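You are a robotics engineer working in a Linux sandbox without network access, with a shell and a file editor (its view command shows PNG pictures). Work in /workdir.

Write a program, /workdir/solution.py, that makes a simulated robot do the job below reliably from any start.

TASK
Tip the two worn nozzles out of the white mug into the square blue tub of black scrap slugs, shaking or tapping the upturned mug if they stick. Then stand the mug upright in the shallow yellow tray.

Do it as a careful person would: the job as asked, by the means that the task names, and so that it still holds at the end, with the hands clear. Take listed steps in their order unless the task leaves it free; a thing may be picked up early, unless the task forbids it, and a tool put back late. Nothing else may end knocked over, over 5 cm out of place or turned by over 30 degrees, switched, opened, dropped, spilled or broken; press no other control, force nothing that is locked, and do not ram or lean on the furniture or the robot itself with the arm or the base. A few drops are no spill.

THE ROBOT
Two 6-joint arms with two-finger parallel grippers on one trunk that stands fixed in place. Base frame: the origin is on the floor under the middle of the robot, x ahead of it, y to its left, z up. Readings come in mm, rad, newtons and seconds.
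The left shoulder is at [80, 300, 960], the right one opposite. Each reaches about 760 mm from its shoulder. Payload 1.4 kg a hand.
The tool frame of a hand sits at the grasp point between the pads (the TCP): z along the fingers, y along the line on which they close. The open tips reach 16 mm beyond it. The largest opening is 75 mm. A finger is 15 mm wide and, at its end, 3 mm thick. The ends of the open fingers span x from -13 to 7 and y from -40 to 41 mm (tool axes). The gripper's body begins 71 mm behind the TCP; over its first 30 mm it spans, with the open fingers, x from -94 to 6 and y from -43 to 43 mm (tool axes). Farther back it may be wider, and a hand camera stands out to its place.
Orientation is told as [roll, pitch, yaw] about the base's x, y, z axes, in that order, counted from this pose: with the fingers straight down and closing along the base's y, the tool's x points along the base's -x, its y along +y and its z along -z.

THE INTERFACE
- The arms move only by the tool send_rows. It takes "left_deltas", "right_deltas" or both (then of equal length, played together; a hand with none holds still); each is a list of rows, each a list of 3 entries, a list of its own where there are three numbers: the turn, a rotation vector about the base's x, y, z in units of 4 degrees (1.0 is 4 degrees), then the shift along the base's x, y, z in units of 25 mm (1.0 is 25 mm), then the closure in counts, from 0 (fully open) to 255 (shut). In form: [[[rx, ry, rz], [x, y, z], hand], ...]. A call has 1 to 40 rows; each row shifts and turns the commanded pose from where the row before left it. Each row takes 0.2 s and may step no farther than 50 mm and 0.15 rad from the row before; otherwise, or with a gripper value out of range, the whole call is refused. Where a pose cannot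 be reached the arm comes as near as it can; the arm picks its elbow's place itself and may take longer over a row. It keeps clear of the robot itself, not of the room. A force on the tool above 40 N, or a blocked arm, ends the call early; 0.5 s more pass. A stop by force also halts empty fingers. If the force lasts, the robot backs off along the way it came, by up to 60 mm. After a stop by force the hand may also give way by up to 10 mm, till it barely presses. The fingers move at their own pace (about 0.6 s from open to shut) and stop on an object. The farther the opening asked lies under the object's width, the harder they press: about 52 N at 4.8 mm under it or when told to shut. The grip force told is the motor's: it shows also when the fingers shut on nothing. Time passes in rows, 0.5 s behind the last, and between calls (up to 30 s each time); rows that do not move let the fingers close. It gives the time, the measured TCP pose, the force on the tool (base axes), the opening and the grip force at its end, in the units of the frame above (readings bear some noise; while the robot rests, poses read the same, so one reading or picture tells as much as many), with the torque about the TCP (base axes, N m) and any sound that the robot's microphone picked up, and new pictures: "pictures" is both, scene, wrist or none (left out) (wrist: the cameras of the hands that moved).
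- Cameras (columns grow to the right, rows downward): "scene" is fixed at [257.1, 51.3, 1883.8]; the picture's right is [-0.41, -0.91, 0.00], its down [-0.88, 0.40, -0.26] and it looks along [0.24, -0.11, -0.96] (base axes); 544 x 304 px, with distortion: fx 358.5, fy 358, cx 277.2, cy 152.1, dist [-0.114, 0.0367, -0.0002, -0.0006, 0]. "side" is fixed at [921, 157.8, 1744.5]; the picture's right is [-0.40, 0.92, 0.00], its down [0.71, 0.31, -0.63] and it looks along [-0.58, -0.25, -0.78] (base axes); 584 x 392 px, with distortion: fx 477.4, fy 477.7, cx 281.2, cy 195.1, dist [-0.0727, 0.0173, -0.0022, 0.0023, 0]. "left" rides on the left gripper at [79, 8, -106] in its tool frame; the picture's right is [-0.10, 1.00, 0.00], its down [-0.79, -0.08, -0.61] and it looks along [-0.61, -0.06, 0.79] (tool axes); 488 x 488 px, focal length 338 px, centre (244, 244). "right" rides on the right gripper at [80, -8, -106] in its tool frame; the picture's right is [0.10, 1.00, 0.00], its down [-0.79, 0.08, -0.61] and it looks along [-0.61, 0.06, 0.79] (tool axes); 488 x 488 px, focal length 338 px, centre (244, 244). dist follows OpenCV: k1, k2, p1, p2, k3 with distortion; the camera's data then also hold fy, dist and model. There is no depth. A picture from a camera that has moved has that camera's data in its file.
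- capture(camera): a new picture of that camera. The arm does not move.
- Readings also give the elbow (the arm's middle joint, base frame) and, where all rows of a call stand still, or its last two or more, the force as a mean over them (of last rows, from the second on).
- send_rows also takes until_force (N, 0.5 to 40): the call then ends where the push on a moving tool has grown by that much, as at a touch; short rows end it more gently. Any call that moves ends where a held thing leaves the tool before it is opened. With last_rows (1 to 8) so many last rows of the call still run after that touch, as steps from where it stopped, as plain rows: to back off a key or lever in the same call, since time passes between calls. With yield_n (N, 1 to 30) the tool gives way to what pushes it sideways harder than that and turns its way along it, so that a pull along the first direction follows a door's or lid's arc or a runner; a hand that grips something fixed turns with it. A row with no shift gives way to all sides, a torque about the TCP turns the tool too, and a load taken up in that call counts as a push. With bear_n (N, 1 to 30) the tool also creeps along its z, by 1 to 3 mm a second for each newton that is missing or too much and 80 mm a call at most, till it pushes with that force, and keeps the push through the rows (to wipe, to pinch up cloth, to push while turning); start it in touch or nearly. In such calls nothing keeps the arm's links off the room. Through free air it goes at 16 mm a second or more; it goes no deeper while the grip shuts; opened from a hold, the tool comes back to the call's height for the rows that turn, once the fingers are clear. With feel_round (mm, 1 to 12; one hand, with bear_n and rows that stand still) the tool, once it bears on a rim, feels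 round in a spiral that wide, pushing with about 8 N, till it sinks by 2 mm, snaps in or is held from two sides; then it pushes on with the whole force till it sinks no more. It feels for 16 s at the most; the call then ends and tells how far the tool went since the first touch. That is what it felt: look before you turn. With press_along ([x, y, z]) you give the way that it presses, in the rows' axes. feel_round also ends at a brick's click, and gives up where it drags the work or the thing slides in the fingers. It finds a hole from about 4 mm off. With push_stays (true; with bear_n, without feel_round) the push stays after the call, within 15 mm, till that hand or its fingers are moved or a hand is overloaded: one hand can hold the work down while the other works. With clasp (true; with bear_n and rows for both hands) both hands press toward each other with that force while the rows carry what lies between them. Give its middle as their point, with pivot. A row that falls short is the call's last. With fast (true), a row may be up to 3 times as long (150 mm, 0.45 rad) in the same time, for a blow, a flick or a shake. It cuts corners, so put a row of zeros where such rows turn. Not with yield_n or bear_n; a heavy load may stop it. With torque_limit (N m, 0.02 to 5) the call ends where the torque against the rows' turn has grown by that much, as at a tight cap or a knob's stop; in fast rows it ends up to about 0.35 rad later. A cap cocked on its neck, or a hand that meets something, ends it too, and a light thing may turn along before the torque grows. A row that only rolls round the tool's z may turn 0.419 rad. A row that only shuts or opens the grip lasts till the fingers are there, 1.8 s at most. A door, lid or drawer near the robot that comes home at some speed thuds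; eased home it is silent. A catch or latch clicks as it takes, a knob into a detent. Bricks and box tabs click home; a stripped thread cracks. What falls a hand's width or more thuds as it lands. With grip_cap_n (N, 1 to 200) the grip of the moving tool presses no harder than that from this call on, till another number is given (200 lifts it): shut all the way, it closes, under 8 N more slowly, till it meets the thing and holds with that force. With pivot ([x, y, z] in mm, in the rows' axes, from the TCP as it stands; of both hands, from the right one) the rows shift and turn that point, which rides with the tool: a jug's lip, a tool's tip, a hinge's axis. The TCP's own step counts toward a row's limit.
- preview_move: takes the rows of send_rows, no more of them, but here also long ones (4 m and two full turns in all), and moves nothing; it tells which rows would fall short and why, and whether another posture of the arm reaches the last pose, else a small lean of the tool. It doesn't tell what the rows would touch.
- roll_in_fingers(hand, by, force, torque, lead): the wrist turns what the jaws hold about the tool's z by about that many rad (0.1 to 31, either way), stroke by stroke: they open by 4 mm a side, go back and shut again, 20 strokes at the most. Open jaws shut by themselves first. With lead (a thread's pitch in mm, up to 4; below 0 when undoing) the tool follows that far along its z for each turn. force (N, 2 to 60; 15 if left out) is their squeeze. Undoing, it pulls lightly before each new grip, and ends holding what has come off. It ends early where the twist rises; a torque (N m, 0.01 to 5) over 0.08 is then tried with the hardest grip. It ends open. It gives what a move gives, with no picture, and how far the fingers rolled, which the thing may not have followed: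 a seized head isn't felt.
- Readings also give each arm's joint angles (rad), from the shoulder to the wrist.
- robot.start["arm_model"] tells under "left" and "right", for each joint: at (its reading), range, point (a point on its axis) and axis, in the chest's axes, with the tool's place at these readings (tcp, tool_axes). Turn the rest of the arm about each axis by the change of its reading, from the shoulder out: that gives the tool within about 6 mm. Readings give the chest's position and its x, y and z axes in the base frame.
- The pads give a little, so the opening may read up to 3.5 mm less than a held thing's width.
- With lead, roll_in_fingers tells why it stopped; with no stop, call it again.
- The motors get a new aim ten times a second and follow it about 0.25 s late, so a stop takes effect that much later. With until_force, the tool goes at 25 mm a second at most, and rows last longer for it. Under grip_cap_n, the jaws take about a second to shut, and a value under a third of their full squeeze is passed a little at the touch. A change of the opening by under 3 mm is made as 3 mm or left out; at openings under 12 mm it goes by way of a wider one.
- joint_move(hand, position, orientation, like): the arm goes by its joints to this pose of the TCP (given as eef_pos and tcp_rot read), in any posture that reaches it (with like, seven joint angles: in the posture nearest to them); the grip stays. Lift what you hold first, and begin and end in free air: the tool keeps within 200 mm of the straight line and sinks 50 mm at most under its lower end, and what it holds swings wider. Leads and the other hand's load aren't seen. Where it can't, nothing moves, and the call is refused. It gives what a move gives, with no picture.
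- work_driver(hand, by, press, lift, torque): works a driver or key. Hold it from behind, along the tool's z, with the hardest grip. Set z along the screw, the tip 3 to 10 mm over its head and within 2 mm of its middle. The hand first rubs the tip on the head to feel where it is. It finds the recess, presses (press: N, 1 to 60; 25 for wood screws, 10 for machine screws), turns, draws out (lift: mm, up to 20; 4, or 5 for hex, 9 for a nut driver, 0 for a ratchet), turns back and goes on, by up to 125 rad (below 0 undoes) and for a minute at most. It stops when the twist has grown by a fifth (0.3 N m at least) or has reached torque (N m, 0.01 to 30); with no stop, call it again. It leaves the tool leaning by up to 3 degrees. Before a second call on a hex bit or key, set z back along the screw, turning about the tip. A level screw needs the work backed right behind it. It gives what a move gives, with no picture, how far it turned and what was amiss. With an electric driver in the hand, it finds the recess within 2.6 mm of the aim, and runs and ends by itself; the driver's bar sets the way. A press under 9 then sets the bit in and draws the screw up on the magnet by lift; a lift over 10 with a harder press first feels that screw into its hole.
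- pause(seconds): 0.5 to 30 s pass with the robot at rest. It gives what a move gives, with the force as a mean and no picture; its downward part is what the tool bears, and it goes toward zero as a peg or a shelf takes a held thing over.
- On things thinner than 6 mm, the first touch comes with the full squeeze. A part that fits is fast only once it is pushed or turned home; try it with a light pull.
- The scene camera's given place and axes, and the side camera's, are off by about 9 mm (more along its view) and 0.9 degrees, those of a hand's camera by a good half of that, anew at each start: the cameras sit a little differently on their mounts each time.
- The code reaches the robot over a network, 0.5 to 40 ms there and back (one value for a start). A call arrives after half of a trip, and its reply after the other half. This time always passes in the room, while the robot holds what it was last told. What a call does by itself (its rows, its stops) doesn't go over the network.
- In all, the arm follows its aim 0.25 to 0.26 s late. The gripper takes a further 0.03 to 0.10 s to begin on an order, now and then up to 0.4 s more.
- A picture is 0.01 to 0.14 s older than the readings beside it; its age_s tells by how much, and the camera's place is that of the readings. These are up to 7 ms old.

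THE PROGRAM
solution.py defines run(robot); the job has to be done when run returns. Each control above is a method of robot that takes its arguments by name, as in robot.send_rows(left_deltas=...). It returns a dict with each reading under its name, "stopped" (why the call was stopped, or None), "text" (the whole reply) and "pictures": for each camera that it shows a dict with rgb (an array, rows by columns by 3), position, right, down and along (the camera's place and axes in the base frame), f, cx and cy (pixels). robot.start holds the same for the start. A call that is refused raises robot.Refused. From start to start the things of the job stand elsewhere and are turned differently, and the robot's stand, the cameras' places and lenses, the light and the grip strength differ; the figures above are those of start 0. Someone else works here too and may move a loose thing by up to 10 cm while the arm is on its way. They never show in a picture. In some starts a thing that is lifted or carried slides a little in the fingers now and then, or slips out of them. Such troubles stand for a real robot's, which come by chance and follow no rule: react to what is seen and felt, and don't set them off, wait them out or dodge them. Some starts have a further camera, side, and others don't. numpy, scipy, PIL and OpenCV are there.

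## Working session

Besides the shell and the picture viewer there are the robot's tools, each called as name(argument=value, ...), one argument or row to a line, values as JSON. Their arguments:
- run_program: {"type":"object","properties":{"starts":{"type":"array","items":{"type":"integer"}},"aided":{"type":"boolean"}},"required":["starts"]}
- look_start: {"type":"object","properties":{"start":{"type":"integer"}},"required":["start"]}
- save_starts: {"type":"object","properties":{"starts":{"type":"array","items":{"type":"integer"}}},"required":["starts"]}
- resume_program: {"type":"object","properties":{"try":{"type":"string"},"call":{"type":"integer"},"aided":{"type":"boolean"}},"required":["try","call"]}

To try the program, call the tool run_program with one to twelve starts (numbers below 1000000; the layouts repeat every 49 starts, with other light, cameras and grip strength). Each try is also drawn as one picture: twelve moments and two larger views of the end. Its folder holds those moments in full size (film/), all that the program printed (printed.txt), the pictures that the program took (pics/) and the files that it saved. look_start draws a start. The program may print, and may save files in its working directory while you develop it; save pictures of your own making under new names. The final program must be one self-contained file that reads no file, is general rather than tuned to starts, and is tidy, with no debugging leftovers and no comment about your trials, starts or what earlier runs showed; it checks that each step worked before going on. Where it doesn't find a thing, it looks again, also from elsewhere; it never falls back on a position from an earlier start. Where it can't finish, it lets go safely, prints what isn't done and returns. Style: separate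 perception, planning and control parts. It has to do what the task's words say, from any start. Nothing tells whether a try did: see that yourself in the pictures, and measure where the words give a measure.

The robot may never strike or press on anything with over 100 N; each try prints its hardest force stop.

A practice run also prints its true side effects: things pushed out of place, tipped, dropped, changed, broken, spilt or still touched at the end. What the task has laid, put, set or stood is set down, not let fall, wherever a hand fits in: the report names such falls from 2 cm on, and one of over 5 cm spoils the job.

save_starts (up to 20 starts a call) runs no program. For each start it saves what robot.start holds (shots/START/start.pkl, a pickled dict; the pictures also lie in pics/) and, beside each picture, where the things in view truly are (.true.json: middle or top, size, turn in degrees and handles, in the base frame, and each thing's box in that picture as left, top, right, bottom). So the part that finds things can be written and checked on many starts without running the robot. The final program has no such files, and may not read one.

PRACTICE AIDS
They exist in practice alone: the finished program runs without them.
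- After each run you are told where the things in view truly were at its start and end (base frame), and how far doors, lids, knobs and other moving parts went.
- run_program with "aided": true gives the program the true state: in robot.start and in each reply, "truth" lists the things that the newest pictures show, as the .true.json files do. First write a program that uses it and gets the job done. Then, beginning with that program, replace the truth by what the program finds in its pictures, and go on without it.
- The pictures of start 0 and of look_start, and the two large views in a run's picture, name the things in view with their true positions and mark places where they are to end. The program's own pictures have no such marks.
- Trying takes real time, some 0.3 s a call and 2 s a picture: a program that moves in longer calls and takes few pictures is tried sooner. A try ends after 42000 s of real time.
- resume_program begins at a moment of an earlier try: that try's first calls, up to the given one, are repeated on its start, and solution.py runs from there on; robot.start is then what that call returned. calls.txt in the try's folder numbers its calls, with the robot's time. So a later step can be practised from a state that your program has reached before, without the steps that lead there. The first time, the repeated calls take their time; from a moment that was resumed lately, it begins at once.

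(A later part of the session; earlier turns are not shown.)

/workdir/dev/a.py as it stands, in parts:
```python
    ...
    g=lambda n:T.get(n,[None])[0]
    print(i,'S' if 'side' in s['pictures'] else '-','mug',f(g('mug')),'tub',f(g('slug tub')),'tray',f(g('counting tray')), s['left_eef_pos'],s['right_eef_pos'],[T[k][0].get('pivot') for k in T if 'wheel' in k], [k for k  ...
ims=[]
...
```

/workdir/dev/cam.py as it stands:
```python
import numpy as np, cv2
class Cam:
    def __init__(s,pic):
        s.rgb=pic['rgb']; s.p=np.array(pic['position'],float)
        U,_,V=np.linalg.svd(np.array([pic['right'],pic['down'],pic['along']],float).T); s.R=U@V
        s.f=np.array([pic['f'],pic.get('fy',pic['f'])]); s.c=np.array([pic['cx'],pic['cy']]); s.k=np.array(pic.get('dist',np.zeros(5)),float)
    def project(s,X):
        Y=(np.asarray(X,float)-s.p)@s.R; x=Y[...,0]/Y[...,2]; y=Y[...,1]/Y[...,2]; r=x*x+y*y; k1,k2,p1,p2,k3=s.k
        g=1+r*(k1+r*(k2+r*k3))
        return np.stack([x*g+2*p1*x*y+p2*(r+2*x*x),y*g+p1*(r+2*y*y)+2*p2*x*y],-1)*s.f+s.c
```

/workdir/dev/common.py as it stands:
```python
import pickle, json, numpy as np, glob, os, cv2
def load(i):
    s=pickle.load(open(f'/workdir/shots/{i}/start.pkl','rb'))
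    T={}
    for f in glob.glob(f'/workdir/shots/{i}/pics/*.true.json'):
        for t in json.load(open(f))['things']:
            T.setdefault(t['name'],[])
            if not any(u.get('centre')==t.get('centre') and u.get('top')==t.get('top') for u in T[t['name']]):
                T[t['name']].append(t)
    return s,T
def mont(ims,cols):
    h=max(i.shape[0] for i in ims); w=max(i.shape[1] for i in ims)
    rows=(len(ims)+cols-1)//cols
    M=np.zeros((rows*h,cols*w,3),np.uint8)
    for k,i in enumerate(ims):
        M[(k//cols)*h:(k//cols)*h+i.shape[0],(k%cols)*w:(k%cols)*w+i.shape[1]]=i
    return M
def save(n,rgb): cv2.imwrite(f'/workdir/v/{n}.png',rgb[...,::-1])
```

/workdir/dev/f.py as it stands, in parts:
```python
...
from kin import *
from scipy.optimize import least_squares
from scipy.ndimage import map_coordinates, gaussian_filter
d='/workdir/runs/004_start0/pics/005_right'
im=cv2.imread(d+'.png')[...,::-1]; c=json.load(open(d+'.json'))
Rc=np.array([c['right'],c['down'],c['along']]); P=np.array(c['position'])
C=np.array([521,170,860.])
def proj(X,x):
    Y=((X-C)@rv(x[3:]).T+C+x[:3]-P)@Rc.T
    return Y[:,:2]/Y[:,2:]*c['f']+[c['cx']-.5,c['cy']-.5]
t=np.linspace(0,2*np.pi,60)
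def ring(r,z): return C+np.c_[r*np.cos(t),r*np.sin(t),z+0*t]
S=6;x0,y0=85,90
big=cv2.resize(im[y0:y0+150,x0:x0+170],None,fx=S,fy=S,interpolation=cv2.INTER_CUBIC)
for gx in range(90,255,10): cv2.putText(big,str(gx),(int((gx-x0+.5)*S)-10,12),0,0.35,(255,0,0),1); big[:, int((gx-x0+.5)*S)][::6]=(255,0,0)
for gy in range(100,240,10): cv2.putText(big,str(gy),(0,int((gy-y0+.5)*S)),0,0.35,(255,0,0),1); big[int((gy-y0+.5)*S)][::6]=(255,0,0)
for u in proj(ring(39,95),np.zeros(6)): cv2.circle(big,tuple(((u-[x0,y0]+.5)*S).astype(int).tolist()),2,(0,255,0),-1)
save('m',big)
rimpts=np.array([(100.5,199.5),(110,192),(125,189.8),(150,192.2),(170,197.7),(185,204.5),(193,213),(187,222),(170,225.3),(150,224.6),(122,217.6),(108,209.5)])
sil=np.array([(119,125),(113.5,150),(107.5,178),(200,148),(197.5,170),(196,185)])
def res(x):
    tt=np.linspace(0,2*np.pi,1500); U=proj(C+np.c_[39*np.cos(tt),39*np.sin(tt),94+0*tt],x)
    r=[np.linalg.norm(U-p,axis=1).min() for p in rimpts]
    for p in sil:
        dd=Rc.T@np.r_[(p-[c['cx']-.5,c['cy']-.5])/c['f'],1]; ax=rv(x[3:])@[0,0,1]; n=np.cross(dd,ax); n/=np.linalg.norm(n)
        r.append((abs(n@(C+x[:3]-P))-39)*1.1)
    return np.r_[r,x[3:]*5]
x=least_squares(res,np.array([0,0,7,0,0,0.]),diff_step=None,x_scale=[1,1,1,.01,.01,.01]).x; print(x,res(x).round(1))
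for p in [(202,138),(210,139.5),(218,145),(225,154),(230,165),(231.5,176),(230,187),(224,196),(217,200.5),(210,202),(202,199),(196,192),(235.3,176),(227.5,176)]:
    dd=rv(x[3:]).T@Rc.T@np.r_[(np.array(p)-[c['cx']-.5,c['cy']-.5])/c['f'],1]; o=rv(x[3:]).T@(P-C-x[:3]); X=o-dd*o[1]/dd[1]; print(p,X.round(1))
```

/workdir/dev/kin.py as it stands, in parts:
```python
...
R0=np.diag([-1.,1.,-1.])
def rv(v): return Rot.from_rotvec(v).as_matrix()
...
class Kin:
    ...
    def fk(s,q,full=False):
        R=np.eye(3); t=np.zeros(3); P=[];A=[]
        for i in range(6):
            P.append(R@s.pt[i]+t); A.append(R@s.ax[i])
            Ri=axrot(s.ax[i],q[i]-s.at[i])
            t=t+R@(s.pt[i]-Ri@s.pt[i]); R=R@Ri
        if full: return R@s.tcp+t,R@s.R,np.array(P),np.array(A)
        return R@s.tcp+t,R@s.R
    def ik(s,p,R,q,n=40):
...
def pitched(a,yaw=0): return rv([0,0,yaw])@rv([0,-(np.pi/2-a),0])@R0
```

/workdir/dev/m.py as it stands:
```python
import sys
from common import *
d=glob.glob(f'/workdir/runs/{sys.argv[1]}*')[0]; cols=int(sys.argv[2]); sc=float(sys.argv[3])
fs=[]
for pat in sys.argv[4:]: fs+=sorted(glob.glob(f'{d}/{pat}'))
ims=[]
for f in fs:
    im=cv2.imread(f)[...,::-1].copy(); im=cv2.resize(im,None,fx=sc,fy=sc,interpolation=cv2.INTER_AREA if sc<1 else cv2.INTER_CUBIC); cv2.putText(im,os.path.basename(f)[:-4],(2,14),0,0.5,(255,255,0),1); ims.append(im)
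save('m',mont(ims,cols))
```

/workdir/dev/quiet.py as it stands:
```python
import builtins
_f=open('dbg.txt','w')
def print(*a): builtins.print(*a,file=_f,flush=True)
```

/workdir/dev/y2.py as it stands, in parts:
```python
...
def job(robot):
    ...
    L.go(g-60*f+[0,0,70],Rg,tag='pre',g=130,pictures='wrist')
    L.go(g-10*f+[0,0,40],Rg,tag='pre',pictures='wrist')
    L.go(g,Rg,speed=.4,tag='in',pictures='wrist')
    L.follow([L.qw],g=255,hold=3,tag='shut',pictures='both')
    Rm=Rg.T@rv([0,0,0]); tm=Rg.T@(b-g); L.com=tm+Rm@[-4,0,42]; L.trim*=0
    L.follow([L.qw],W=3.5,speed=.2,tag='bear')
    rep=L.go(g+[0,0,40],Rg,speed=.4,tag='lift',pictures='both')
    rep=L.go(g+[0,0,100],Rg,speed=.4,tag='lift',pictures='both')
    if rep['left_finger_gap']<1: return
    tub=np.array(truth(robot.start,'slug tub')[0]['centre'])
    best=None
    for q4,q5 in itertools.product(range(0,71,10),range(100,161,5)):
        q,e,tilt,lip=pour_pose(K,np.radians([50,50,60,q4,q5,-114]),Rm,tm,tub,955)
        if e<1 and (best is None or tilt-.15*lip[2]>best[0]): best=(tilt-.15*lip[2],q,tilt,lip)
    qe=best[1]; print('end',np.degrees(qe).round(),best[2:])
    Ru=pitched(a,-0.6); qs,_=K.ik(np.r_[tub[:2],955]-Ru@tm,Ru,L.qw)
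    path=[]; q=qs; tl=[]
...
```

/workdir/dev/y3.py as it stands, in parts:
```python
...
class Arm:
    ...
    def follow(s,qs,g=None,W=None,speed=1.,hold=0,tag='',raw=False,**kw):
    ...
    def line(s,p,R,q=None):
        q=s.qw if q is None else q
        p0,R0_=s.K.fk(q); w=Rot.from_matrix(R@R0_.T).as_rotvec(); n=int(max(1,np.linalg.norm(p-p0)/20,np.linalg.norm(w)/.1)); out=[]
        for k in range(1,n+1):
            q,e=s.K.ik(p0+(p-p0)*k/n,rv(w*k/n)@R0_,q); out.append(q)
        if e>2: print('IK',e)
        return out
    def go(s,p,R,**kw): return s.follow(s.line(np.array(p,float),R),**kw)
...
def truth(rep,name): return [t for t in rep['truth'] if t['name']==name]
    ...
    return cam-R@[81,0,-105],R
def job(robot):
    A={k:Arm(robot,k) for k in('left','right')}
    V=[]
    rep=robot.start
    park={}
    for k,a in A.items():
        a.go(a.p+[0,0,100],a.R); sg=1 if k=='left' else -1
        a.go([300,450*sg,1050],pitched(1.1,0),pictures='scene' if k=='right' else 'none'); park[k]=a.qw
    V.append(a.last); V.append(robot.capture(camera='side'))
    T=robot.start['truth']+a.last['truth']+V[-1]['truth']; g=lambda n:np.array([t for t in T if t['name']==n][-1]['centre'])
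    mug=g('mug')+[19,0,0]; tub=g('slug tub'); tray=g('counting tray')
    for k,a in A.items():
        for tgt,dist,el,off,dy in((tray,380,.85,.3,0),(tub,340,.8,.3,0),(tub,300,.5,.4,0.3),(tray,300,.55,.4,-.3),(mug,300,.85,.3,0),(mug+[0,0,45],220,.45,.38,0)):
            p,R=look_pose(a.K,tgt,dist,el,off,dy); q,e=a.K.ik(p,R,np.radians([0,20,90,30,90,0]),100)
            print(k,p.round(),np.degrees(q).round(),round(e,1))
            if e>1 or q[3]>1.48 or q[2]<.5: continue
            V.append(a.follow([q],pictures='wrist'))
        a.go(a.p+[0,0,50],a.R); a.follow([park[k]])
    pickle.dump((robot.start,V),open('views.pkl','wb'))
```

View /workdir/v/a.png

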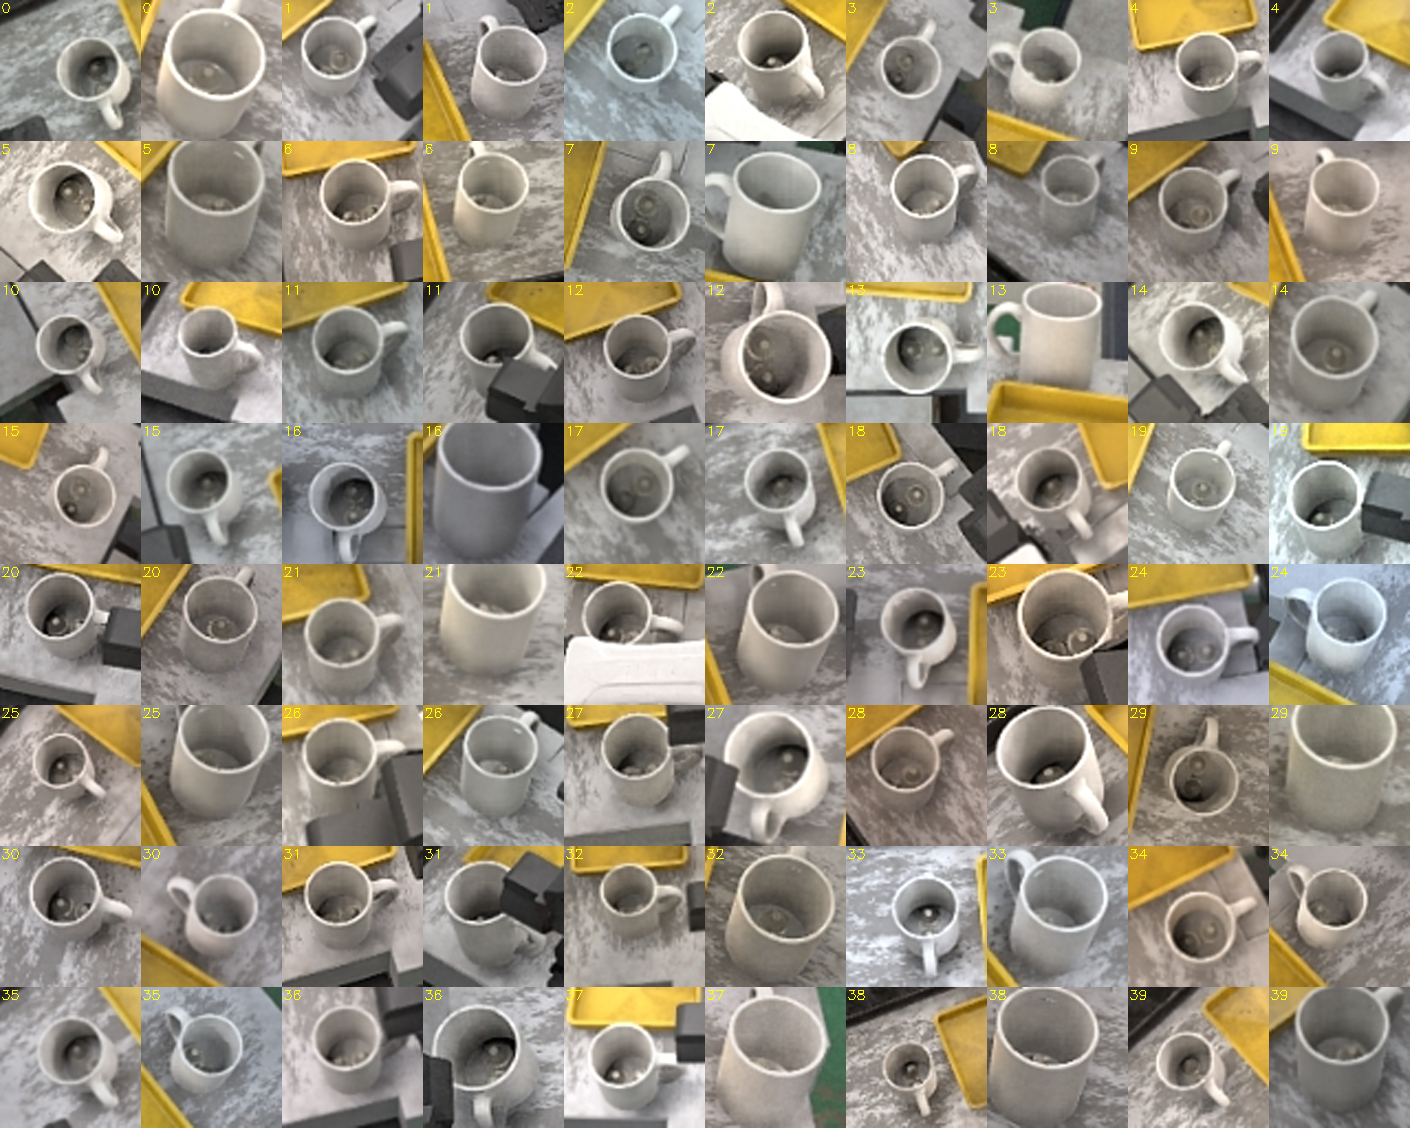

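```bash
cd /workdir/dev; python - <<'E'
import pickle,glob,numpy as np
from kin import *
for d in sorted(glob.glob('/workdir/runs/00[568]_*')):
    try: L=pickle.load(open(d+'/log.pkl','rb'))
    except Exception as e: continue
    ref=None; out=[]
    for e in L:
        r=e['rep']
        if e['side']!='left': continue
        T=[t for t in r.get('truth',[]) if t['name']=='mug']
        if not T or not 2<r['left_finger_gap']<20: continue
        p=np.array(r['left_eef_pos']); R=Rot.from_euler('xyz',r['left_tcp_rot']).as_matrix()@R0
        c=np.array(T[0]['centre'])
        if ref is None: ref=R.T@(c-p); u=R.T@[0,0,1]
        out.append(f"{e['tag'][:7]}{(c-p-R@ref).round().astype(int)}t{T[0]['tilt']-np.degrees(np.arccos(min(1,(R@u)[2]))):.0f}".replace('  ',' ').replace('[ ','['))
    print(d[-7:],' '.join(out))
E
```

```text
_start1 shut[0 0 0]t1 bear[0 0 -2]t1 lift[0 0 -3]t1 [1 0 -3]t1 over[2 3 -5]t0 pour91[1 -2 -11]t-0 pour108[1 -1 -13]t-1 pour119[1 -1 -13]t-0 pour138[1  3 -15]t-2 back[3 3 -5]t1 [0 1 -3]t-0 above[0 1 -2]t1 fix[1 2 -2]t1 down[1 1 -2]t0 rest[1 2 -1]t0
_start2 shut[0 0 0]t-0 bear[0 1 -2]t-0 lift[-2 0 -5]t4 [-2 -2 -5]t4 over[0  0 -10]t3 pour93[3  4 -10]t0 pour106[3 3 -9]t1 pour115[4  3 -10]t0 pour124[4 3 -9]t1 back[2 -2 -8]t-2 [2 -3 -5]t2 above[2 -3 -3]t3 fix[2 -2 -3]t2 down[3 -1 -2]t3 rest[3 -1 -2]t2
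start10 shut[0 0 0]t0 bear[0 0 -2]t-0 lift[0 0 -2]t-0 [0 -1 -2]t-1 over[0 -1 1]t1 pour90[-4 -2 4]t1 pour107[-5 -3 5]t2 pour118[-5 -2 6]t2 pour138[-6 -4 5]t1 back[2 0 7]t7 [2 -1 6]t6 above[2 0 7]t6 fix[2 0 6]t6 down[2 0 6]t6 rest[4 2 7]t5
start15 shut[0 0 0]t0 bear[-1 0 -2]t-0 lift[-1 -1 -3]t-0 [-1 0 -3]t1 over[4 6 -7]t0 pour90[4 -5 -14]t1 pour107[5 -5 -18]t0 pour117[4 -4 -20]t-0 pour137[3 -1 -31]t-11 back[8 3 -1]t8 [-3 -3 7]t10 above[-1 -3 7]t9 fix[-2 -2 7]t9 down[-2 -3 8]t10 rest[0 -1 8]t8
start24 shut[0 0 0]t0 bear[0 1 -1]t-0 lift[-3 0 -4]t4 [-3 -1 -5]t4 over[-8  1 -15]t14 pour93[2  6 -13]t3 pour107[2  3 -14]t2 pour117[3  4 -14]t3 pour129[4  4 -13]t5 back[-1 -4 -11]t10 [-2 -2 -8]t11 above[-2 -2 -8]t10 fix[-1 -2 -8]t11 down[-1 -1 -8]t8 rest[-1 -2 -6]t6
_start3 shut[0 0 0]t0 bear[0 2 -2]t-1 lift[-1 2 -2]t-0 [-3 2 -5]t4 over[0 4 -9]t2 pour90[3  1 -10]t1 pour106[3  1 -10]t2 pour117[3  0 -10]t2 pour137[4 -1 -16]t-1 back[3 3 -7]t1 [0 -1 -3]t0 above[1 0 -3]t-0 fix[0 0 -2]t1 down[-2 1 -5]t2 rest[-1 2 -4]t1
start33 shut[0 0 0]t-0 bear[-1 0 -2]t-0 lift[0 0 -2]t0
_start4 shut[0 0 0]t2 bear[-1 1 -1]t2 lift[-1 2 -2]t2 [-1 2 -1]t3 over[0 2 5]t3 pour91[-4 -7 8]t3 pour108[-6 -7 8]t3 pour118[-6 -8 8]t4 pour138[-8 -7 5]t3 back[0 3 6]t4 [-2 2 2]t3 above[-2 2 3]t3 fix[-1 2 3]t3 down[-2 2 2]t3 rest[-1 2 4]t3
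_start6 shut[0 0 0]t-0 bear[0 1 -2]t-1 lift[0 0 -2]t1 [-1 0 -3]t0 over[0 0 -4]t-0 pour90[-2 2 0]t0 pour106[-2 2 1]t1 pour116[-3 3 1]t2 pour137[-2 1 2]t2 back[0 -1 -4]t0 [-1 0 -3]t-0 above[-1 0 -2]t-0 fix[-1 -1 -3]t-0 down[-1 0 -2]t-0 rest[-1 -1 -1]t-0
_start8 
_start1 shut[0 0 0]t1 bear[-1 0 -1]t1 lift[-1 0 -2]t0 lift[-1 1 -2]t0 over[0 3 -6]t0 pour92[1  0 -13]t-3 pour108[2  1 -14]t-3 pour117[2  1 -15]t-4 pour129[3  2 -15]t-3 back[1 1 -6]t0
start33 shut[0 0 0]t1 bear[-1 0 -1]t1 lift[0 0 -3]t-0 lift[0 -1 -3]t-0 over[4 3 -4]t-1 pour94[0  0 -14]t-1 pour107[1 -1 -16]t-2 back[6 2 -4]t-1
```

```bash
cd /workdir/dev
cat > h.py <<'E'
from common import *
from kin import *
from scipy.optimize import minimize
HAND=np.array([[x,y,z] for x in(-94,6) for y in(-50,50) for z in(-71,-100)]+[[95,8,-115],[-115,0,-166],[-10,0,-166],[0,0,16],[-90,0,-50]],float)
LO=np.radians([-140,-80,27,-84,15,-114]); HI=np.radians([140,110,165,84,165,114])
def setup(K,sg,b,a,d):
    yaw=np.arctan2(b[1]+sg*37-300*sg,b[0]-60); Rg=pitched(a,yaw); f=np.array([np.cos(yaw),np.sin(yaw),0]); n=sg*np.array([-f[1],f[0],0])
    g=b+36*n+6*f+[0,0,95-d]
    return Rg,g,Rg.T@[0,0,1],Rg.T@(b-g)
def reach(K,p,R):
    q,e=K.ik(p,R,np.radians([0,30,80,20,90,0]),60); return e<1 and q[2]>LO[2] and q[3]<HI[3]
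def best(K,sg,um,tm,tub):
    def geo(q):
        p,R,P,A=K.fk(q,True); u=R@um; base=p+R@tm
        d=np.array([0,0,-1.])+u[2]*u; d/=np.linalg.norm(d)+.05
        lip=base+95*u+39*d
        return u,lip,min((p+HAND@R.T)[:,2].min(),P[3,2]-45)
    def c1(q): u,lip,low=geo(q); return (tub[:2]-u[:2]*20-lip[:2])/100
    def c2(q): u,lip,low=geo(q); return np.array([low-960,lip[2]-960,975-lip[2]])/100
    q0=np.radians([50*sg,50,60,20,90+sg*40,-114*sg])
    r=minimize(lambda q:geo(q)[0][2],q0,method='SLSQP',bounds=list(zip(LO,HI)),constraints=[dict(type='eq',fun=c1),dict(type='ineq',fun=c2)])
    return (np.degrees(np.arccos(r.fun)) if r.success else 0),r.x
for i in range(40):
    s,T=load(i); b=np.array(T['mug'][0]['centre'])+[19,0,0]; b[2]=860; tub=np.array(T['slug tub'][0]['centre']); tray=np.array(T['counting tray'][0]['centre']); tray[2]=864
    o=f'{i:2d}'
    for side,sg in(('left',1),('right',-1)):
        K=Kin(s,side); D=lambda p:np.hypot(p[0]-60,p[1]-300*sg)
        o+=f' | {D(b):.0f} {D(tray):.0f} {D(tub):.0f} '
        for a,d in((30,7),(40,14),(48,20)):
            Rg,g,um,tm=setup(K,sg,b,np.radians(a),d); ok=reach(K,g,Rg) and reach(K,g+[0,0,90],Rg)
            Rp,gp,_,_=setup(K,sg,tray,np.radians(a),d); ok2=reach(K,gp,Rp) and reach(K,gp+[0,0,60],Rp)
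            o+=f' {best(K,sg,um,tm,tub)[0]:3.0f}' if ok and ok2 else ('   m' if not ok else '   t')
    print(o)
E
python h.py
```

```text
 0 | 479 538 672  113 109 108 | 658 581 520    m   m   m
 1 | 471 515 580  118 110 107 | 683 590 447    m   m   m
 2 | 492 571 704  111 109 108 | 659 589 523    m   m   m
 3 | 463 494 640  115 109 107 | 721 623 448    m   m   mTraceback (most recent call last):
  File "/workdir/dev/h.py", line 24, in <module>
    s,T=load(i); b=np.array(T['mug'][0]['centre'])+[19,0,0]; b[2]=860; tub=np.array(T['slug tub'][0]['centre']); tray=np.array(T['counting tray'][0]['centre']); tray[2]=864
                                                                                                                               ~^^^^^^^^^^^^^^^^^
KeyError: 'counting tray'
```

```bash
cd /workdir/dev; python - <<'E'
from common import *
for i in range(40):
    s,T=load(i)
    if not all(k in T for k in('mug','slug tub','counting tray')): print(i,[k for k in T if 'slug' not in k or 'tub' in k])
E
sed -i "s/tray=np.array(T\['counting tray'\]\[0\]\['centre'\])/tray=np.array(T['counting tray'][0]['centre'] if 'counting tray' in T else T['count tray'][0]['top'])/; s/975-lip/LIP-lip/; s/^for i in range(40):/import sys\nLIP=float(sys.argv[1])\nfor i in eval(sys.argv[2]):/" h.py
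sed -i "s/o+=f' {best(K,sg,um,tm,tub)\[0\]:3.0f}' if ok and ok2 else ('   m' if not ok else '   t')/t,q=best(K,sg,um,tm,tub); o+=f' {t:3.0f}'+(' ' if ok and ok2 else 'm' if not ok else 't')+(str(np.degrees(q).round().astype(int)) if a==30 and sg==1 else '')/" h.py
python h.py 975 "range(4)"; python h.py 1000 "range(4)";  python h.py 1040 "range(4)"
```

```text
4 ['mug', 'slug tub', 'flush nozzle', 'count tray', 'shop rag', 'wire cutter three length handwheel', 'wire cutter three wire speed switch']
10 ['mug', 'slug tub', 'flush nozzle', 'count tray', 'shop rag', 'wire cutter three length handwheel', 'wire cutter three wire speed switch']
 0 | 479 538 672  113 [  54   70   27   14  133 -114] 109  108  | 658 581 520  119m 111m 103m
 1 | 471 515 580  118 [  61   65   27   57  144 -114] 110  107  | 683 590 447  119m 111m 103m
 2 | 492 571 704  111 [  54   74   27   -6  127 -114] 109  108  | 659 589 523  119m 111m 103m
 3 | 463 494 640  115 [  61   67   27   30  136 -114] 109  107  | 721 623 448  119m 111m 103m
 0 | 479 538 672  114 [  55   72   27    6  138 -114] 109  106  | 658 581 520  132m 125m 118m
 1 | 471 515 580  130 [  63   67   27   47  157 -114] 123  117  | 683 590 447  132m 125m 118m
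 2 | 492 571 704  111 [  54   74   27   -6  127 -114] 122  119  | 659 589 523  132m 125m 118m
 3 | 463 494 640  119 [  62   70   27   16  147 -114] 112  108  | 721 623 448  132m 125m 118m
 0 | 479 538 672  114 [  55   72   27    6  138 -114] 109  106  | 658 581 520  137m 127m 119m
 1 | 471 515 580  132 [  63   69   27   36  164 -114] 124  117  | 683 590 447  137m 127m 119m
 2 | 492 571 704  111 [  54   74   27   -6  127 -114] 133  129  | 659 589 523  137m 127m 119m
 3 | 463 494 640  119 [  62   70   27   16  147 -114] 112  108  | 721 623 448  137m 127m 119m
```

```bash
cd /workdir/dev; python - <<'E'
s=open('y3.py').read()
s=s[:s.index('def job(robot):\n    A=')]
s+='''
from scipy.optimize import least_squares
def aim(K,target,frm,q0,off=0.28):
    target=np.array(target,float); frm=np.array(frm,float)
    c=np.cos(np.radians(37.6)-off); ax=np.array([-np.sin(np.radians(37.6)-off),0,c])
    def res(q):
        p,R=K.fk(q); cam=p+R@[81,0,-105]; d=target-cam
        return np.r_[(cam-frm)/10,30*(d/np.linalg.norm(d)-R@ax),.3*(q-q0)]
    r=least_squares(res,q0,bounds=(np.radians([-140,-80,27,-84,15,-114]),np.radians([140,110,165,84,165,114])))
    print('aim',np.degrees(r.x).round(),r.fun[:6].round(1)); return r.x
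def job(robot):
    A={k:Arm(robot,k) for k in('left','right')}; L=A['left']; Rr=A['right']; V=[]
    for k,a in A.items():
        a.go(a.p+[0,0,100],a.R); sg=1 if k=='left' else -1
        a.go([300,450*sg,1050],pitched(1.1,0))
    q=aim(Rr.K,[400,110,1130],[380,-260,1150],np.radians([-20,0,100,60,60,-60])); Rr.follow([q])
    for p,R in (([500,110,1130],pitched(0,0)),([500,110,1130],rv([np.pi/2,0,0])@pitched(0,0)),([500,110,1130],rv([-np.pi/2,0,0])@pitched(0,0)),([400,10,1130],pitched(0,-1.4))):
        L.go(p,R,g=128); V.append(robot.capture(camera='right'))
    L.go([400,300,1080],pitched(.7,0))
    m=truth(robot.start,'mug')[0]; b=np.array(m['centre'])+[19,0,0]; b[2]=860
    yaw=np.arctan2(b[1]+37-300,b[0]-60); a=np.radians(40); Rg=pitched(a,yaw); f=np.array([np.cos(yaw),np.sin(yaw),0]); n=np.array([-f[1],f[0],0])
    g=b+36*n+6*f+[0,0,81]
    V.append(L.go(g-30*f+[0,0,110],Rg,tag='pre',g=0,pictures='wrist'))
    V.append(L.go(g+[0,0,70],Rg,tag='pre',g=100,pictures='wrist'))
    V.append(L.go(g+[0,0,40],Rg,tag='pre',pictures='wrist'))
    V.append(L.go(g,Rg,speed=.4,tag='in',pictures='wrist'))
    V.append(L.follow([L.qw],g=255,hold=3,tag='shut',pictures='both'))
    tm=Rg.T@(b-g); um=Rg.T@[0,0,1]; L.com=tm+42*um
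    L.follow([L.qw],W=3.5,speed=.2,tag='bear')
    V.append(L.go(g+[0,0,100],Rg,speed=.4,tag='lift',pictures='both'))
    for tilt in (45,60):
        R=rv([np.radians(tilt),0,0])@pitched(a,0); rim=np.array([450,90,1080.]); L.go(rim-R@(tm+95*um),R,tag='show')
        Rr.follow([aim(Rr.K,rim,rim+250*R@um,Rr.qw)]); V.append(robot.capture(camera='right'))
    pickle.dump((robot.start,V),open('views.pkl','wb'))
'''
open('y4.py','w').write(s)
E
cat kin.py quiet.py y4.py > ../solution.py
```

```text
(no output)
```

run_program(
  starts=[1],
  aided=true,
)

```text
start 1: the program ran to its end; ended at 50 s after 27 calls; force stops 0; side effects: mug tipped; mug is still touched; picture: runs/010_start1/film.png
truly, at the start (base frame, mm): mug middle [502.0, 204.0, 907.0], turned 180.0 degrees; slug tub middle [466.0, -114.0, 895.0], turned -56.0 degrees; flush nozzle middle [535.0, 204.0, 877.0], turned -90.0 degrees; flush nozzle middle [505.0, 204.0, 877.0], turned -90.0 degrees; count tray top [520.0, 69.0, 864.0], turned -90.0 degrees; cross slug middle [439.0, -149.0, 871.0], turned -143.0 degrees; round slug middle [475.0, -157.0, 871.0], turned -121.0 degrees; spline slug middle [424.0, -118.0, 885.0], turned 4.0 degrees; square slug middle [461.0, -120.0, 871.0], turned 107.0 degrees; oval slug middle [496.0, -128.0, 871.0], turned -150.0 degrees; hexagon slug middle [431.0, -85.0, 871.0], turned 118.0 degrees; round slug middle [466.0, -84.0, 871.0], turned 49.0 degrees; star slug middle [499.0, -91.0, 871.0], turned 121.0 degrees; counting tray middle [520.0, 69.0, 875.0], turned -90.0 degrees; wire cutter three length handwheel middle [327.0, 40.0, 787.0], turned to 0.0 degrees (shut 0.0, open 360.0); shop rag middle [650.0, -410.0, 687.0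], its own corners [[563.0, -331.0, 686.0], [562.0, -491.0, 686.0], [739.0, -499.0, 686.0], [738.0, -322.0, 686.0]], 99% lying open
truly, at the end (base frame, mm): mug middle [438.0, 124.0, 1040.0], turned -169.0 degrees; slug tub middle [466.0, -114.0, 895.0], turned -56.0 degrees; flush nozzle middle [446.0, 137.0, 1010.0], turned -77.0 degrees; count tray top [520.0, 69.0, 864.0], turned -90.0 degrees; counting tray middle [520.0, 69.0, 875.0], turned -90.0 degrees; spline slug middle [424.0, -118.0, 885.0], turned 4.0 degrees; hexagon slug middle [431.0, -85.0, 871.0], turned 118.0 degrees; round slug middle [466.0, -84.0, 871.0], turned 49.0 degrees; square slug middle [461.0, -120.0, 871.0], turned 107.0 degrees; cross slug middle [439.0, -149.0, 871.0], turned -143.0 degrees; star slug middle [499.0, -91.0, 871.0], turned 121.0 degrees; oval slug middle [496.0, -128.0, 871.0], turned -150.0 degrees; round slug middle [475.0, -157.0, 871.0], turned -121.0 degrees; wire cutter three length handwheel middle [327.0, 40.0, 787.0], turned to 0.0 degrees (shut 0.0, open 360.0); wire cutter three toggle clamp middle [766.0, -90.0, 1092.0], turned to -0.0 degrees (shut 0.0, open 72.0); wire cutter three clamp arm middle [838.0, -90.0, 1077.0], turned to 1.0 degrees (shut 0.0, open 72.0)
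truly, parts that move: wire cutter three length handwheel turns from 0 (shut) to 360 (open) degrees: 0 at the start, 0 to 0 on the way, 0 at the end; wire cutter three toggle clamp turns from 0 (shut) to 72 (open) degrees: -0 at the start, -0 to -0 on the way, -0 at the end; wire cutter three clamp arm turns from 0 (shut) to 72 (open) degrees: 1 at the start, 1 to 1 on the way, 1 at the end
```

```bash
cd /workdir/dev; cut -c1-170 ../runs/010_start1/dbg.txt | grep -v '^ l\|^ r'; python m.py 010_start1 4 0.8 'pics/0[0-2][1-9]_[lr]*.png' 'pics/0[12]0_[lr]*.png'
```

```text
aim [  9. -10.  89.  57.  31. -73.] [-0.  0. -0. -0.  0.  0.]
pre l t 32.9 at [ 497.  244. 1048.] err [-4.  1. -3.] [0.1 0.4 0.4] gap 75.0  
       mug [502, 204, 907] y180 t0 h[130. -45.  53.] | zle [535, 204, 877] y-90 t0 | zle [505, 204, 877] y-90 t0
pre l t 34.3 at [ 531.  240. 1016.] err [-0.  1.  5.] [-0.1 -0.9  0.3] gap 46.0  
       mug [502, 204, 907] y180 t0 h[128. -46.   3.] | zle [535, 204, 877] y-90 t0 | zle [505, 204, 877] y-90 t0
pre l t 35.4 at [531. 240. 987.] err [-0.  1.  6.] [-0.1 -0.9  0.3] gap 46.0  
       mug [502, 204, 907] y180 t0 h[105. -46. -16.] | zle [535, 204, 877] y-90 t0 | zle [505, 204, 877] y-90 t0
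in l t 37.0 at [533. 239. 947.] err [1. 0. 6.] [-0.1 -0.9  0.2] gap 46.0  
       mug [502, 204, 907] y180 t0 h[ 75. -45. -42.] | zle [535, 204, 877] y-90 t0 | zle [505, 204, 877] y-90 t0
shut l t 38.9 at [532. 238. 947.] err [ 1. -1.  6.] [-0.  -0.9 -0.1] gap 9.6  
       mug [509, 201, 909] y-171 t3 h[ 68. -55. -35.] | zle [514, 201, 878] y-78 t3
bear l t 40.6 at [533. 239. 948.] err [ 2. -0.  7.] [ 0.  -1.1  0.1] gap 9.6  
lift l t 43.0 at [ 535.  239. 1035.] err [ 3. -0. -6.] [ 0.1 -0.1 -0. ] gap 9.4  
       mug [511, 201, 995] y-170 t2 h[ 70. -55. -33.] | zle [516, 201, 965] y-78 t2
show l t 45.3 at [ 454.  127. 1098.] err [-2.  2.  3.] [-0.2 -0.3 -0.3] gap 9.4  
aim [  41.    9.   67.   60.   77. -114.] [-0. -0. -0.  0. -0. -0.]
show l t 48.0 at [ 454.  127. 1098.] err [-2.  7. -6.] [-15.3  -0.4  -0.3] gap 9.4  ['left hand out of reach, approached as far as the arm can: row 2 (row 2: the arm woul
aim [ 36.   7.  73.  53.  67. -92.] [0. 0. 0. 0. 0. 0.]
```

View /workdir/v/m.png

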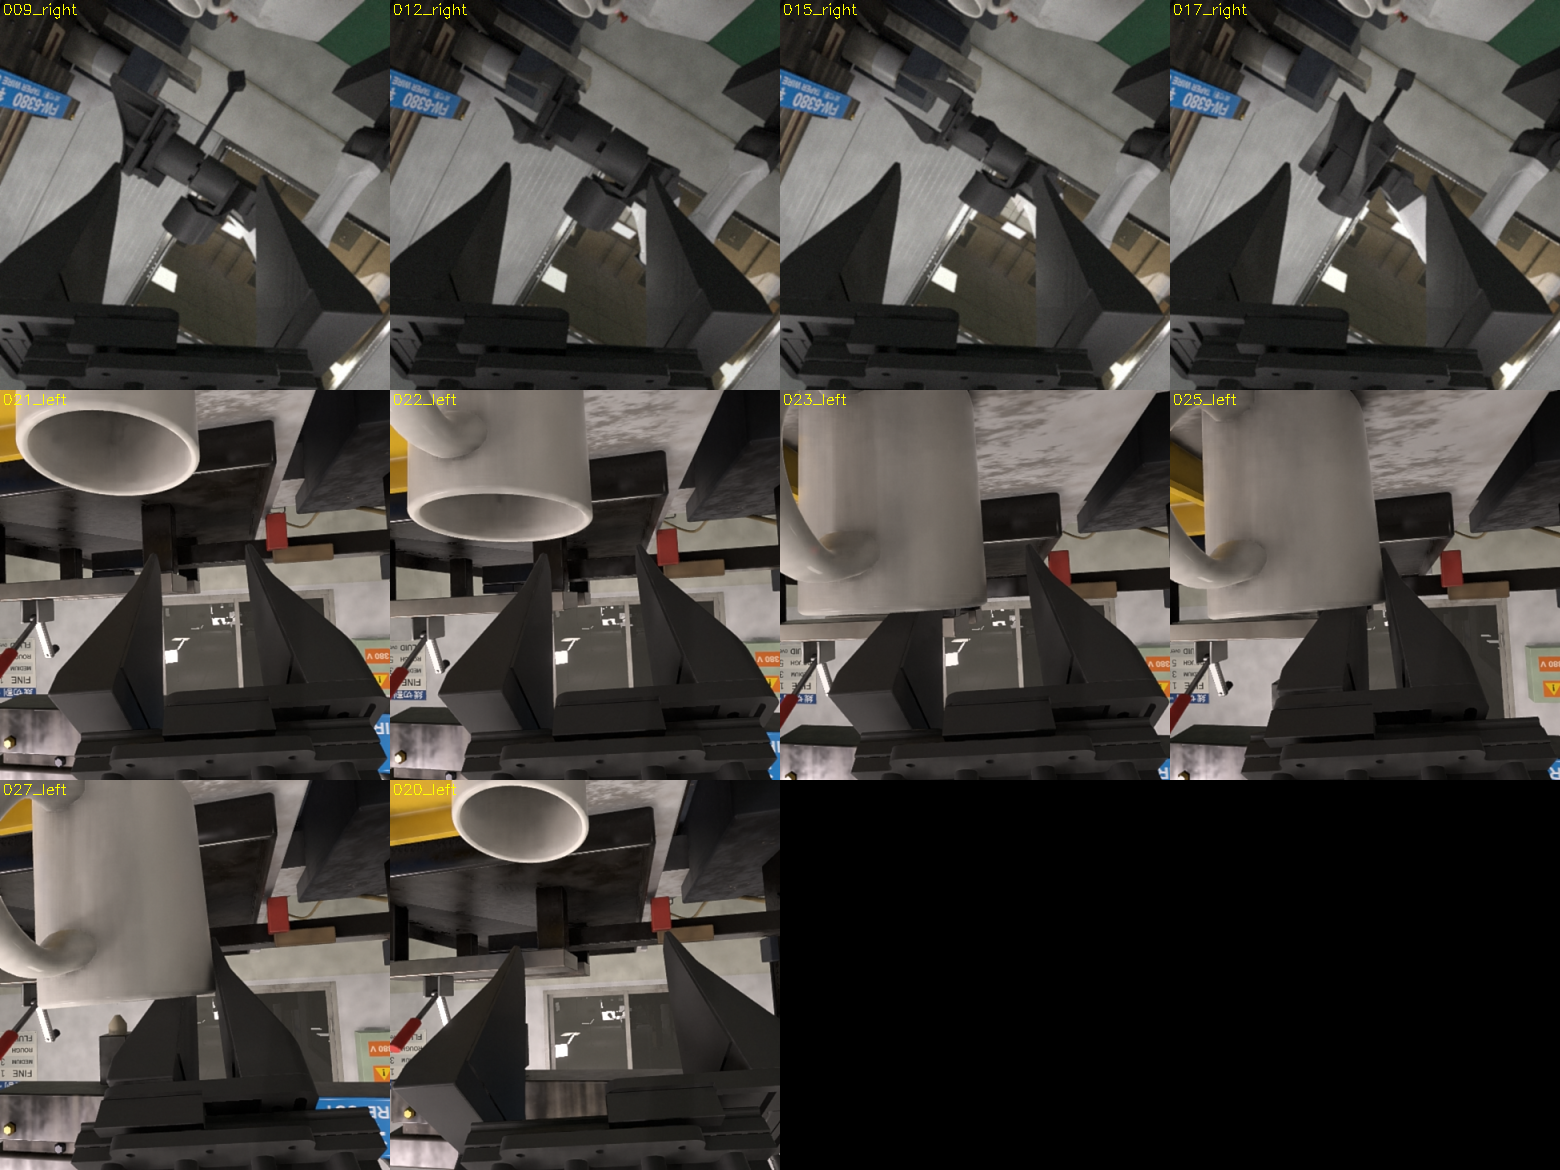

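```bash
cd /workdir/dev; grep 'out of reach' ../runs/010_start1/dbg.txt | cut -c90-500; python - <<'E'
from common import *
from cam import *
from kin import *
s,V=pickle.load(open('/workdir/runs/010_start1/views.pkl','rb'))
ims=[]
for r in V[:3]:
    c=Cam(r['pictures']['right']); p=np.array(r['left_eef_pos']); R=Rot.from_euler('xyz',r['left_tcp_rot']).as_matrix()@R0
    ax=0 if abs(R[2,0])>.5 else 1
    zz,aa=np.meshgrid(np.arange(40,-300,-.5),np.arange(130,-150,-.5)); X=np.zeros(zz.shape+(3,)); X[...,2]=zz; X[...,ax]=aa
    if ax==1: X[...,0]=-44
    uv=c.project(p+X@R.T).astype(np.float32); im=cv2.remap(c.rgb,uv[...,0],uv[...,1],cv2.INTER_CUBIC); im=(255*(im/255.)**.6).astype(np.uint8)
    for z in range(0,-300,-50): cv2.line(im,((40-z)*2,0),((40-z)*2,560),(255,0,0),1)
    for a in range(100,-150,-50): cv2.line(im,(0,(130-a)*2),(680,(130-a)*2),(255,0,0) if a else (0,255,0),1)
    ims.append(im)
ims.append(cv2.resize(V[-2]['pictures']['right']['rgb'][:300,70:434],None,fx=1.86,fy=1.86,interpolation=cv2.INTER_CUBIC))
save('a',cv2.resize(mont(ims,2),None,fx=.9,fy=.9,interpolation=cv2.INTER_AREA))
E
```

```text
ht hand out of reach, approached as far as the arm can: row 6 (row 6: the arm would meet the other arm; short by 10.0 mm and 0.087 rad)']
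t hand out of reach, approached as far as the arm can: row 2 (row 2: the arm would meet the other arm; short by 2.0 mm and 0.07 rad)']Traceback (most recent call last):
  File "<stdin>", line 7, in <module>
KeyError: 'left_eef_pos'
```

View /workdir/v/a.png

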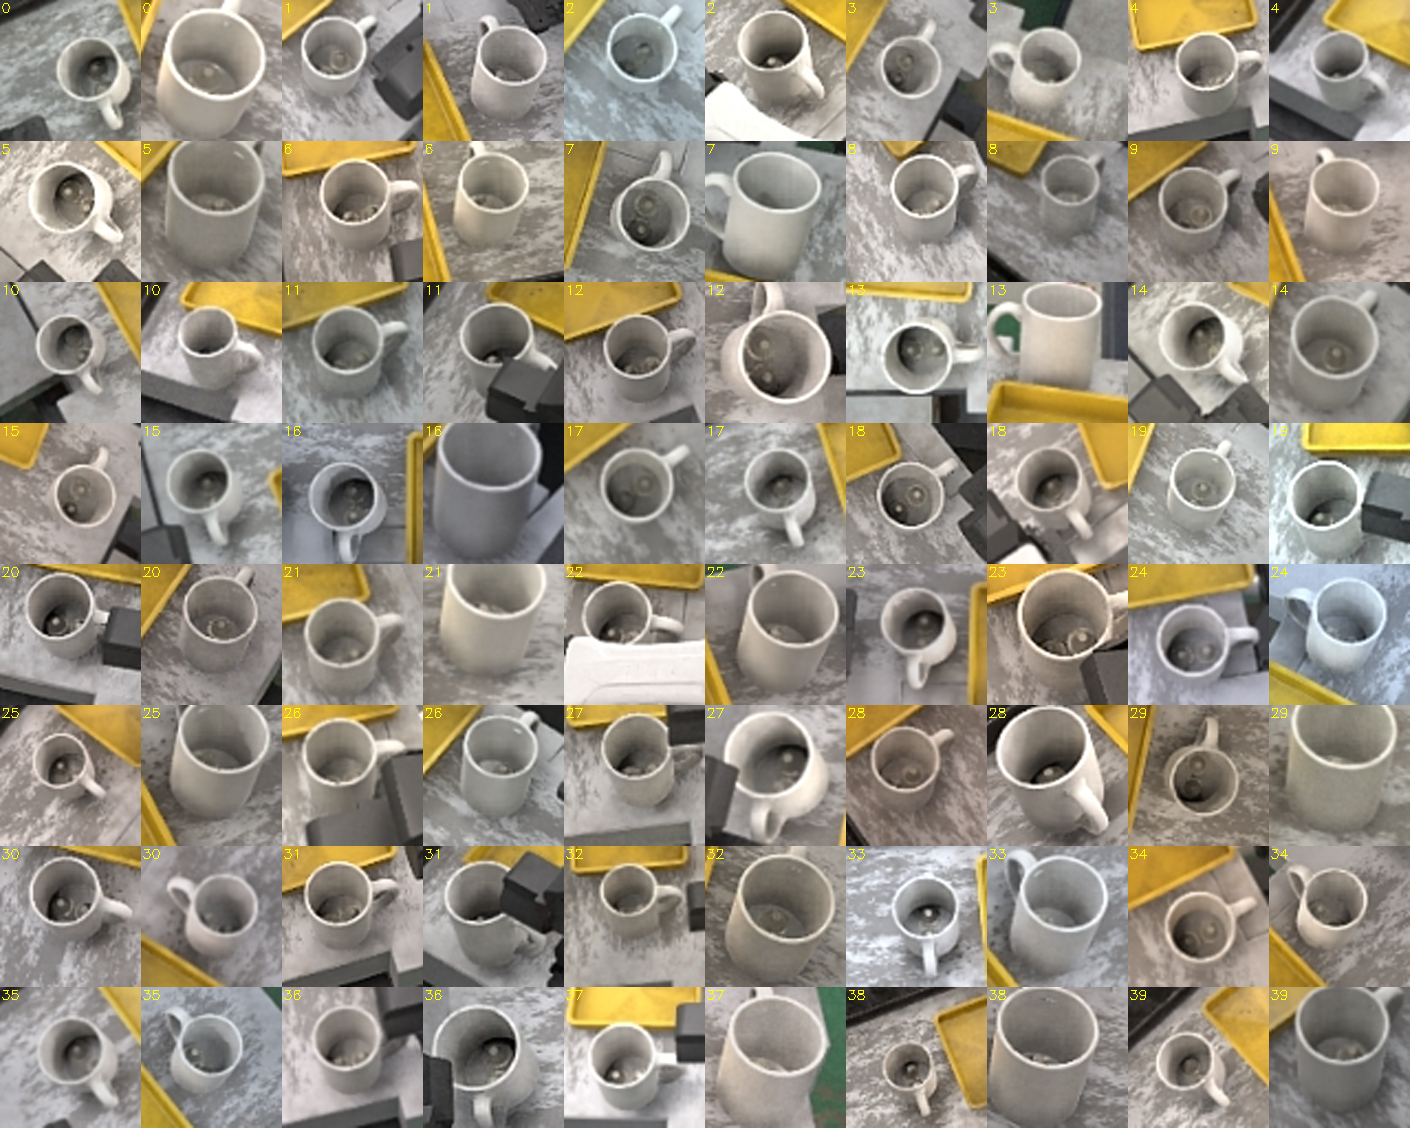

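```bash
cd /workdir/dev; python - <<'E'
from common import *
from cam import *
from kin import *
s,V=pickle.load(open('/workdir/runs/010_start1/views.pkl','rb'))
ims=[]; p=np.array([500,110,1130.])
for r,R in zip(V[:3],(pitched(0,0),rv([np.pi/2,0,0])@pitched(0,0),rv([-np.pi/2,0,0])@pitched(0,0))):
    c=Cam(r['pictures']['right'])
    ax=0 if abs(R[2,0])>.5 else 1
    zz,aa=np.meshgrid(np.arange(40,-300,-.5),np.arange(130,-150,-.5)); X=np.zeros(zz.shape+(3,)); X[...,2]=zz; X[...,ax]=aa
    if ax==1: X[...,0]=-44
    uv=c.project(p+X@R.T).astype(np.float32); im=cv2.remap(c.rgb,uv[...,0],uv[...,1],cv2.INTER_CUBIC); im=(255*(im/255.)**.6).astype(np.uint8)
    for z in range(0,-300,-50): cv2.line(im,((40-z)*2,0),((40-z)*2,560),(255,0,0),1)
    for a in range(100,-150,-50): cv2.line(im,(0,(130-a)*2),(680,(130-a)*2),(255,0,0) if a else (0,255,0),1)
    ims.append(im)
ims.append(cv2.resize(V[-2]['pictures']['right']['rgb'][:300,70:434],None,fx=1.86,fy=1.86,interpolation=cv2.INTER_CUBIC))
save('a',cv2.resize(mont(ims,2),None,fx=.85,fy=.85,interpolation=cv2.INTER_AREA))
E
```

```text
(no output)
```

View /workdir/v/a.png

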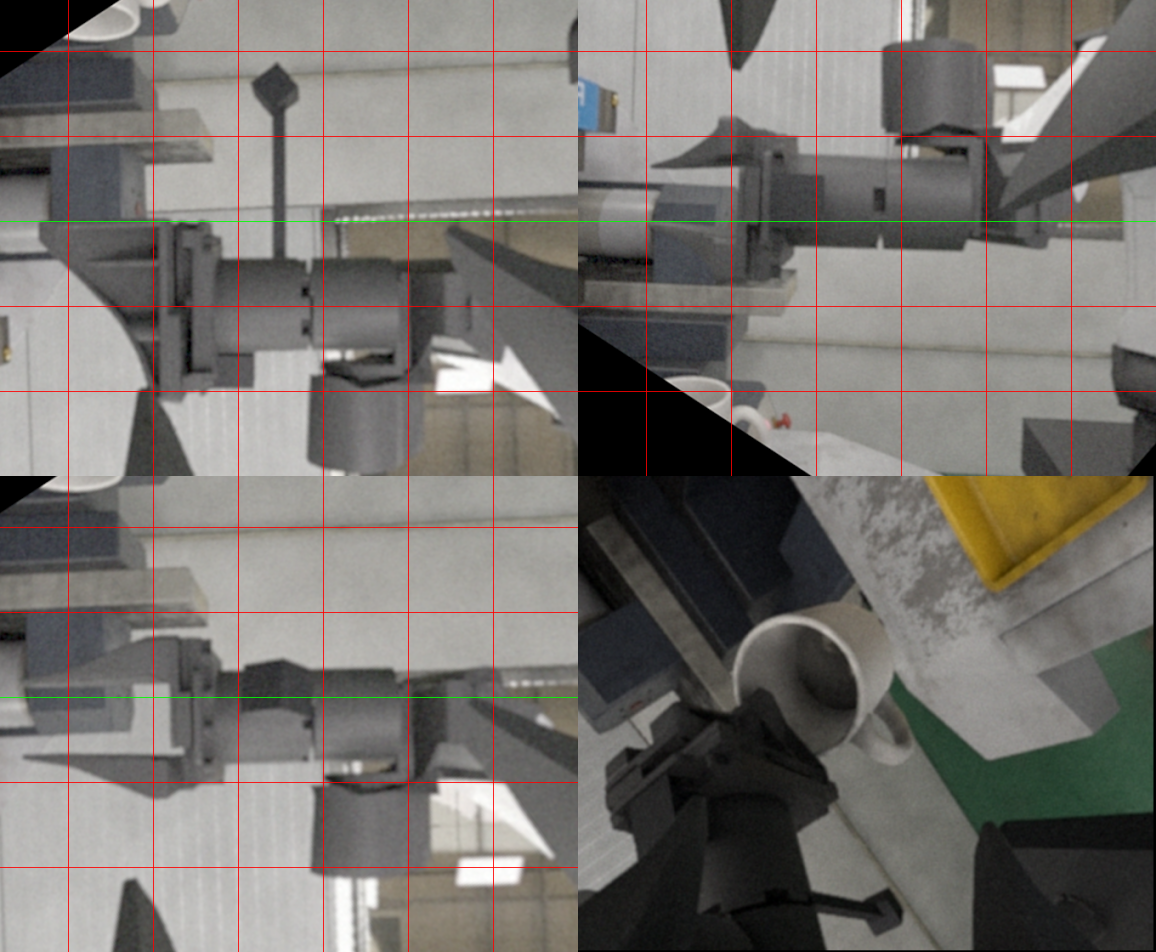

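```bash
cd /workdir/dev; python - <<'E'
from common import *
from cam import *
s,V=pickle.load(open('/workdir/runs/010_start1/views.pkl','rb'))
ims=[]
for r in V[-2:]:
    c=Cam(r['pictures']['right']); u=c.project([438,100,1060]).astype(int)
    im=c.rgb[max(0,u[1]-100):u[1]+100,u[0]-100:u[0]+100]; ims.append(cv2.resize((255*np.clip(im/140.,0,1)**.6).astype(np.uint8),None,fx=2,fy=2,interpolation=cv2.INTER_CUBIC))
for f in sorted(glob.glob('/workdir/runs/008_start1/pics/*_side.png'))[-1:]+sorted(glob.glob('/workdir/runs/008_start1/pics/*_scene.png'))[-1:]:
    j=json.load(open(f[:-3]+'json')); im=cv2.imread(f)[...,::-1]
    c=Cam(dict(s['pictures']['side' if 'side' in f else 'scene'])); u=c.project([466,-114,895]).astype(int)
    ims.append(cv2.resize(im[max(0,u[1]-50):u[1]+50,max(0,u[0]-50):u[0]+50],None,fx=4,fy=4,interpolation=cv2.INTER_CUBIC))
save('a',mont(ims,4))
E
```

```text
(no output)
```

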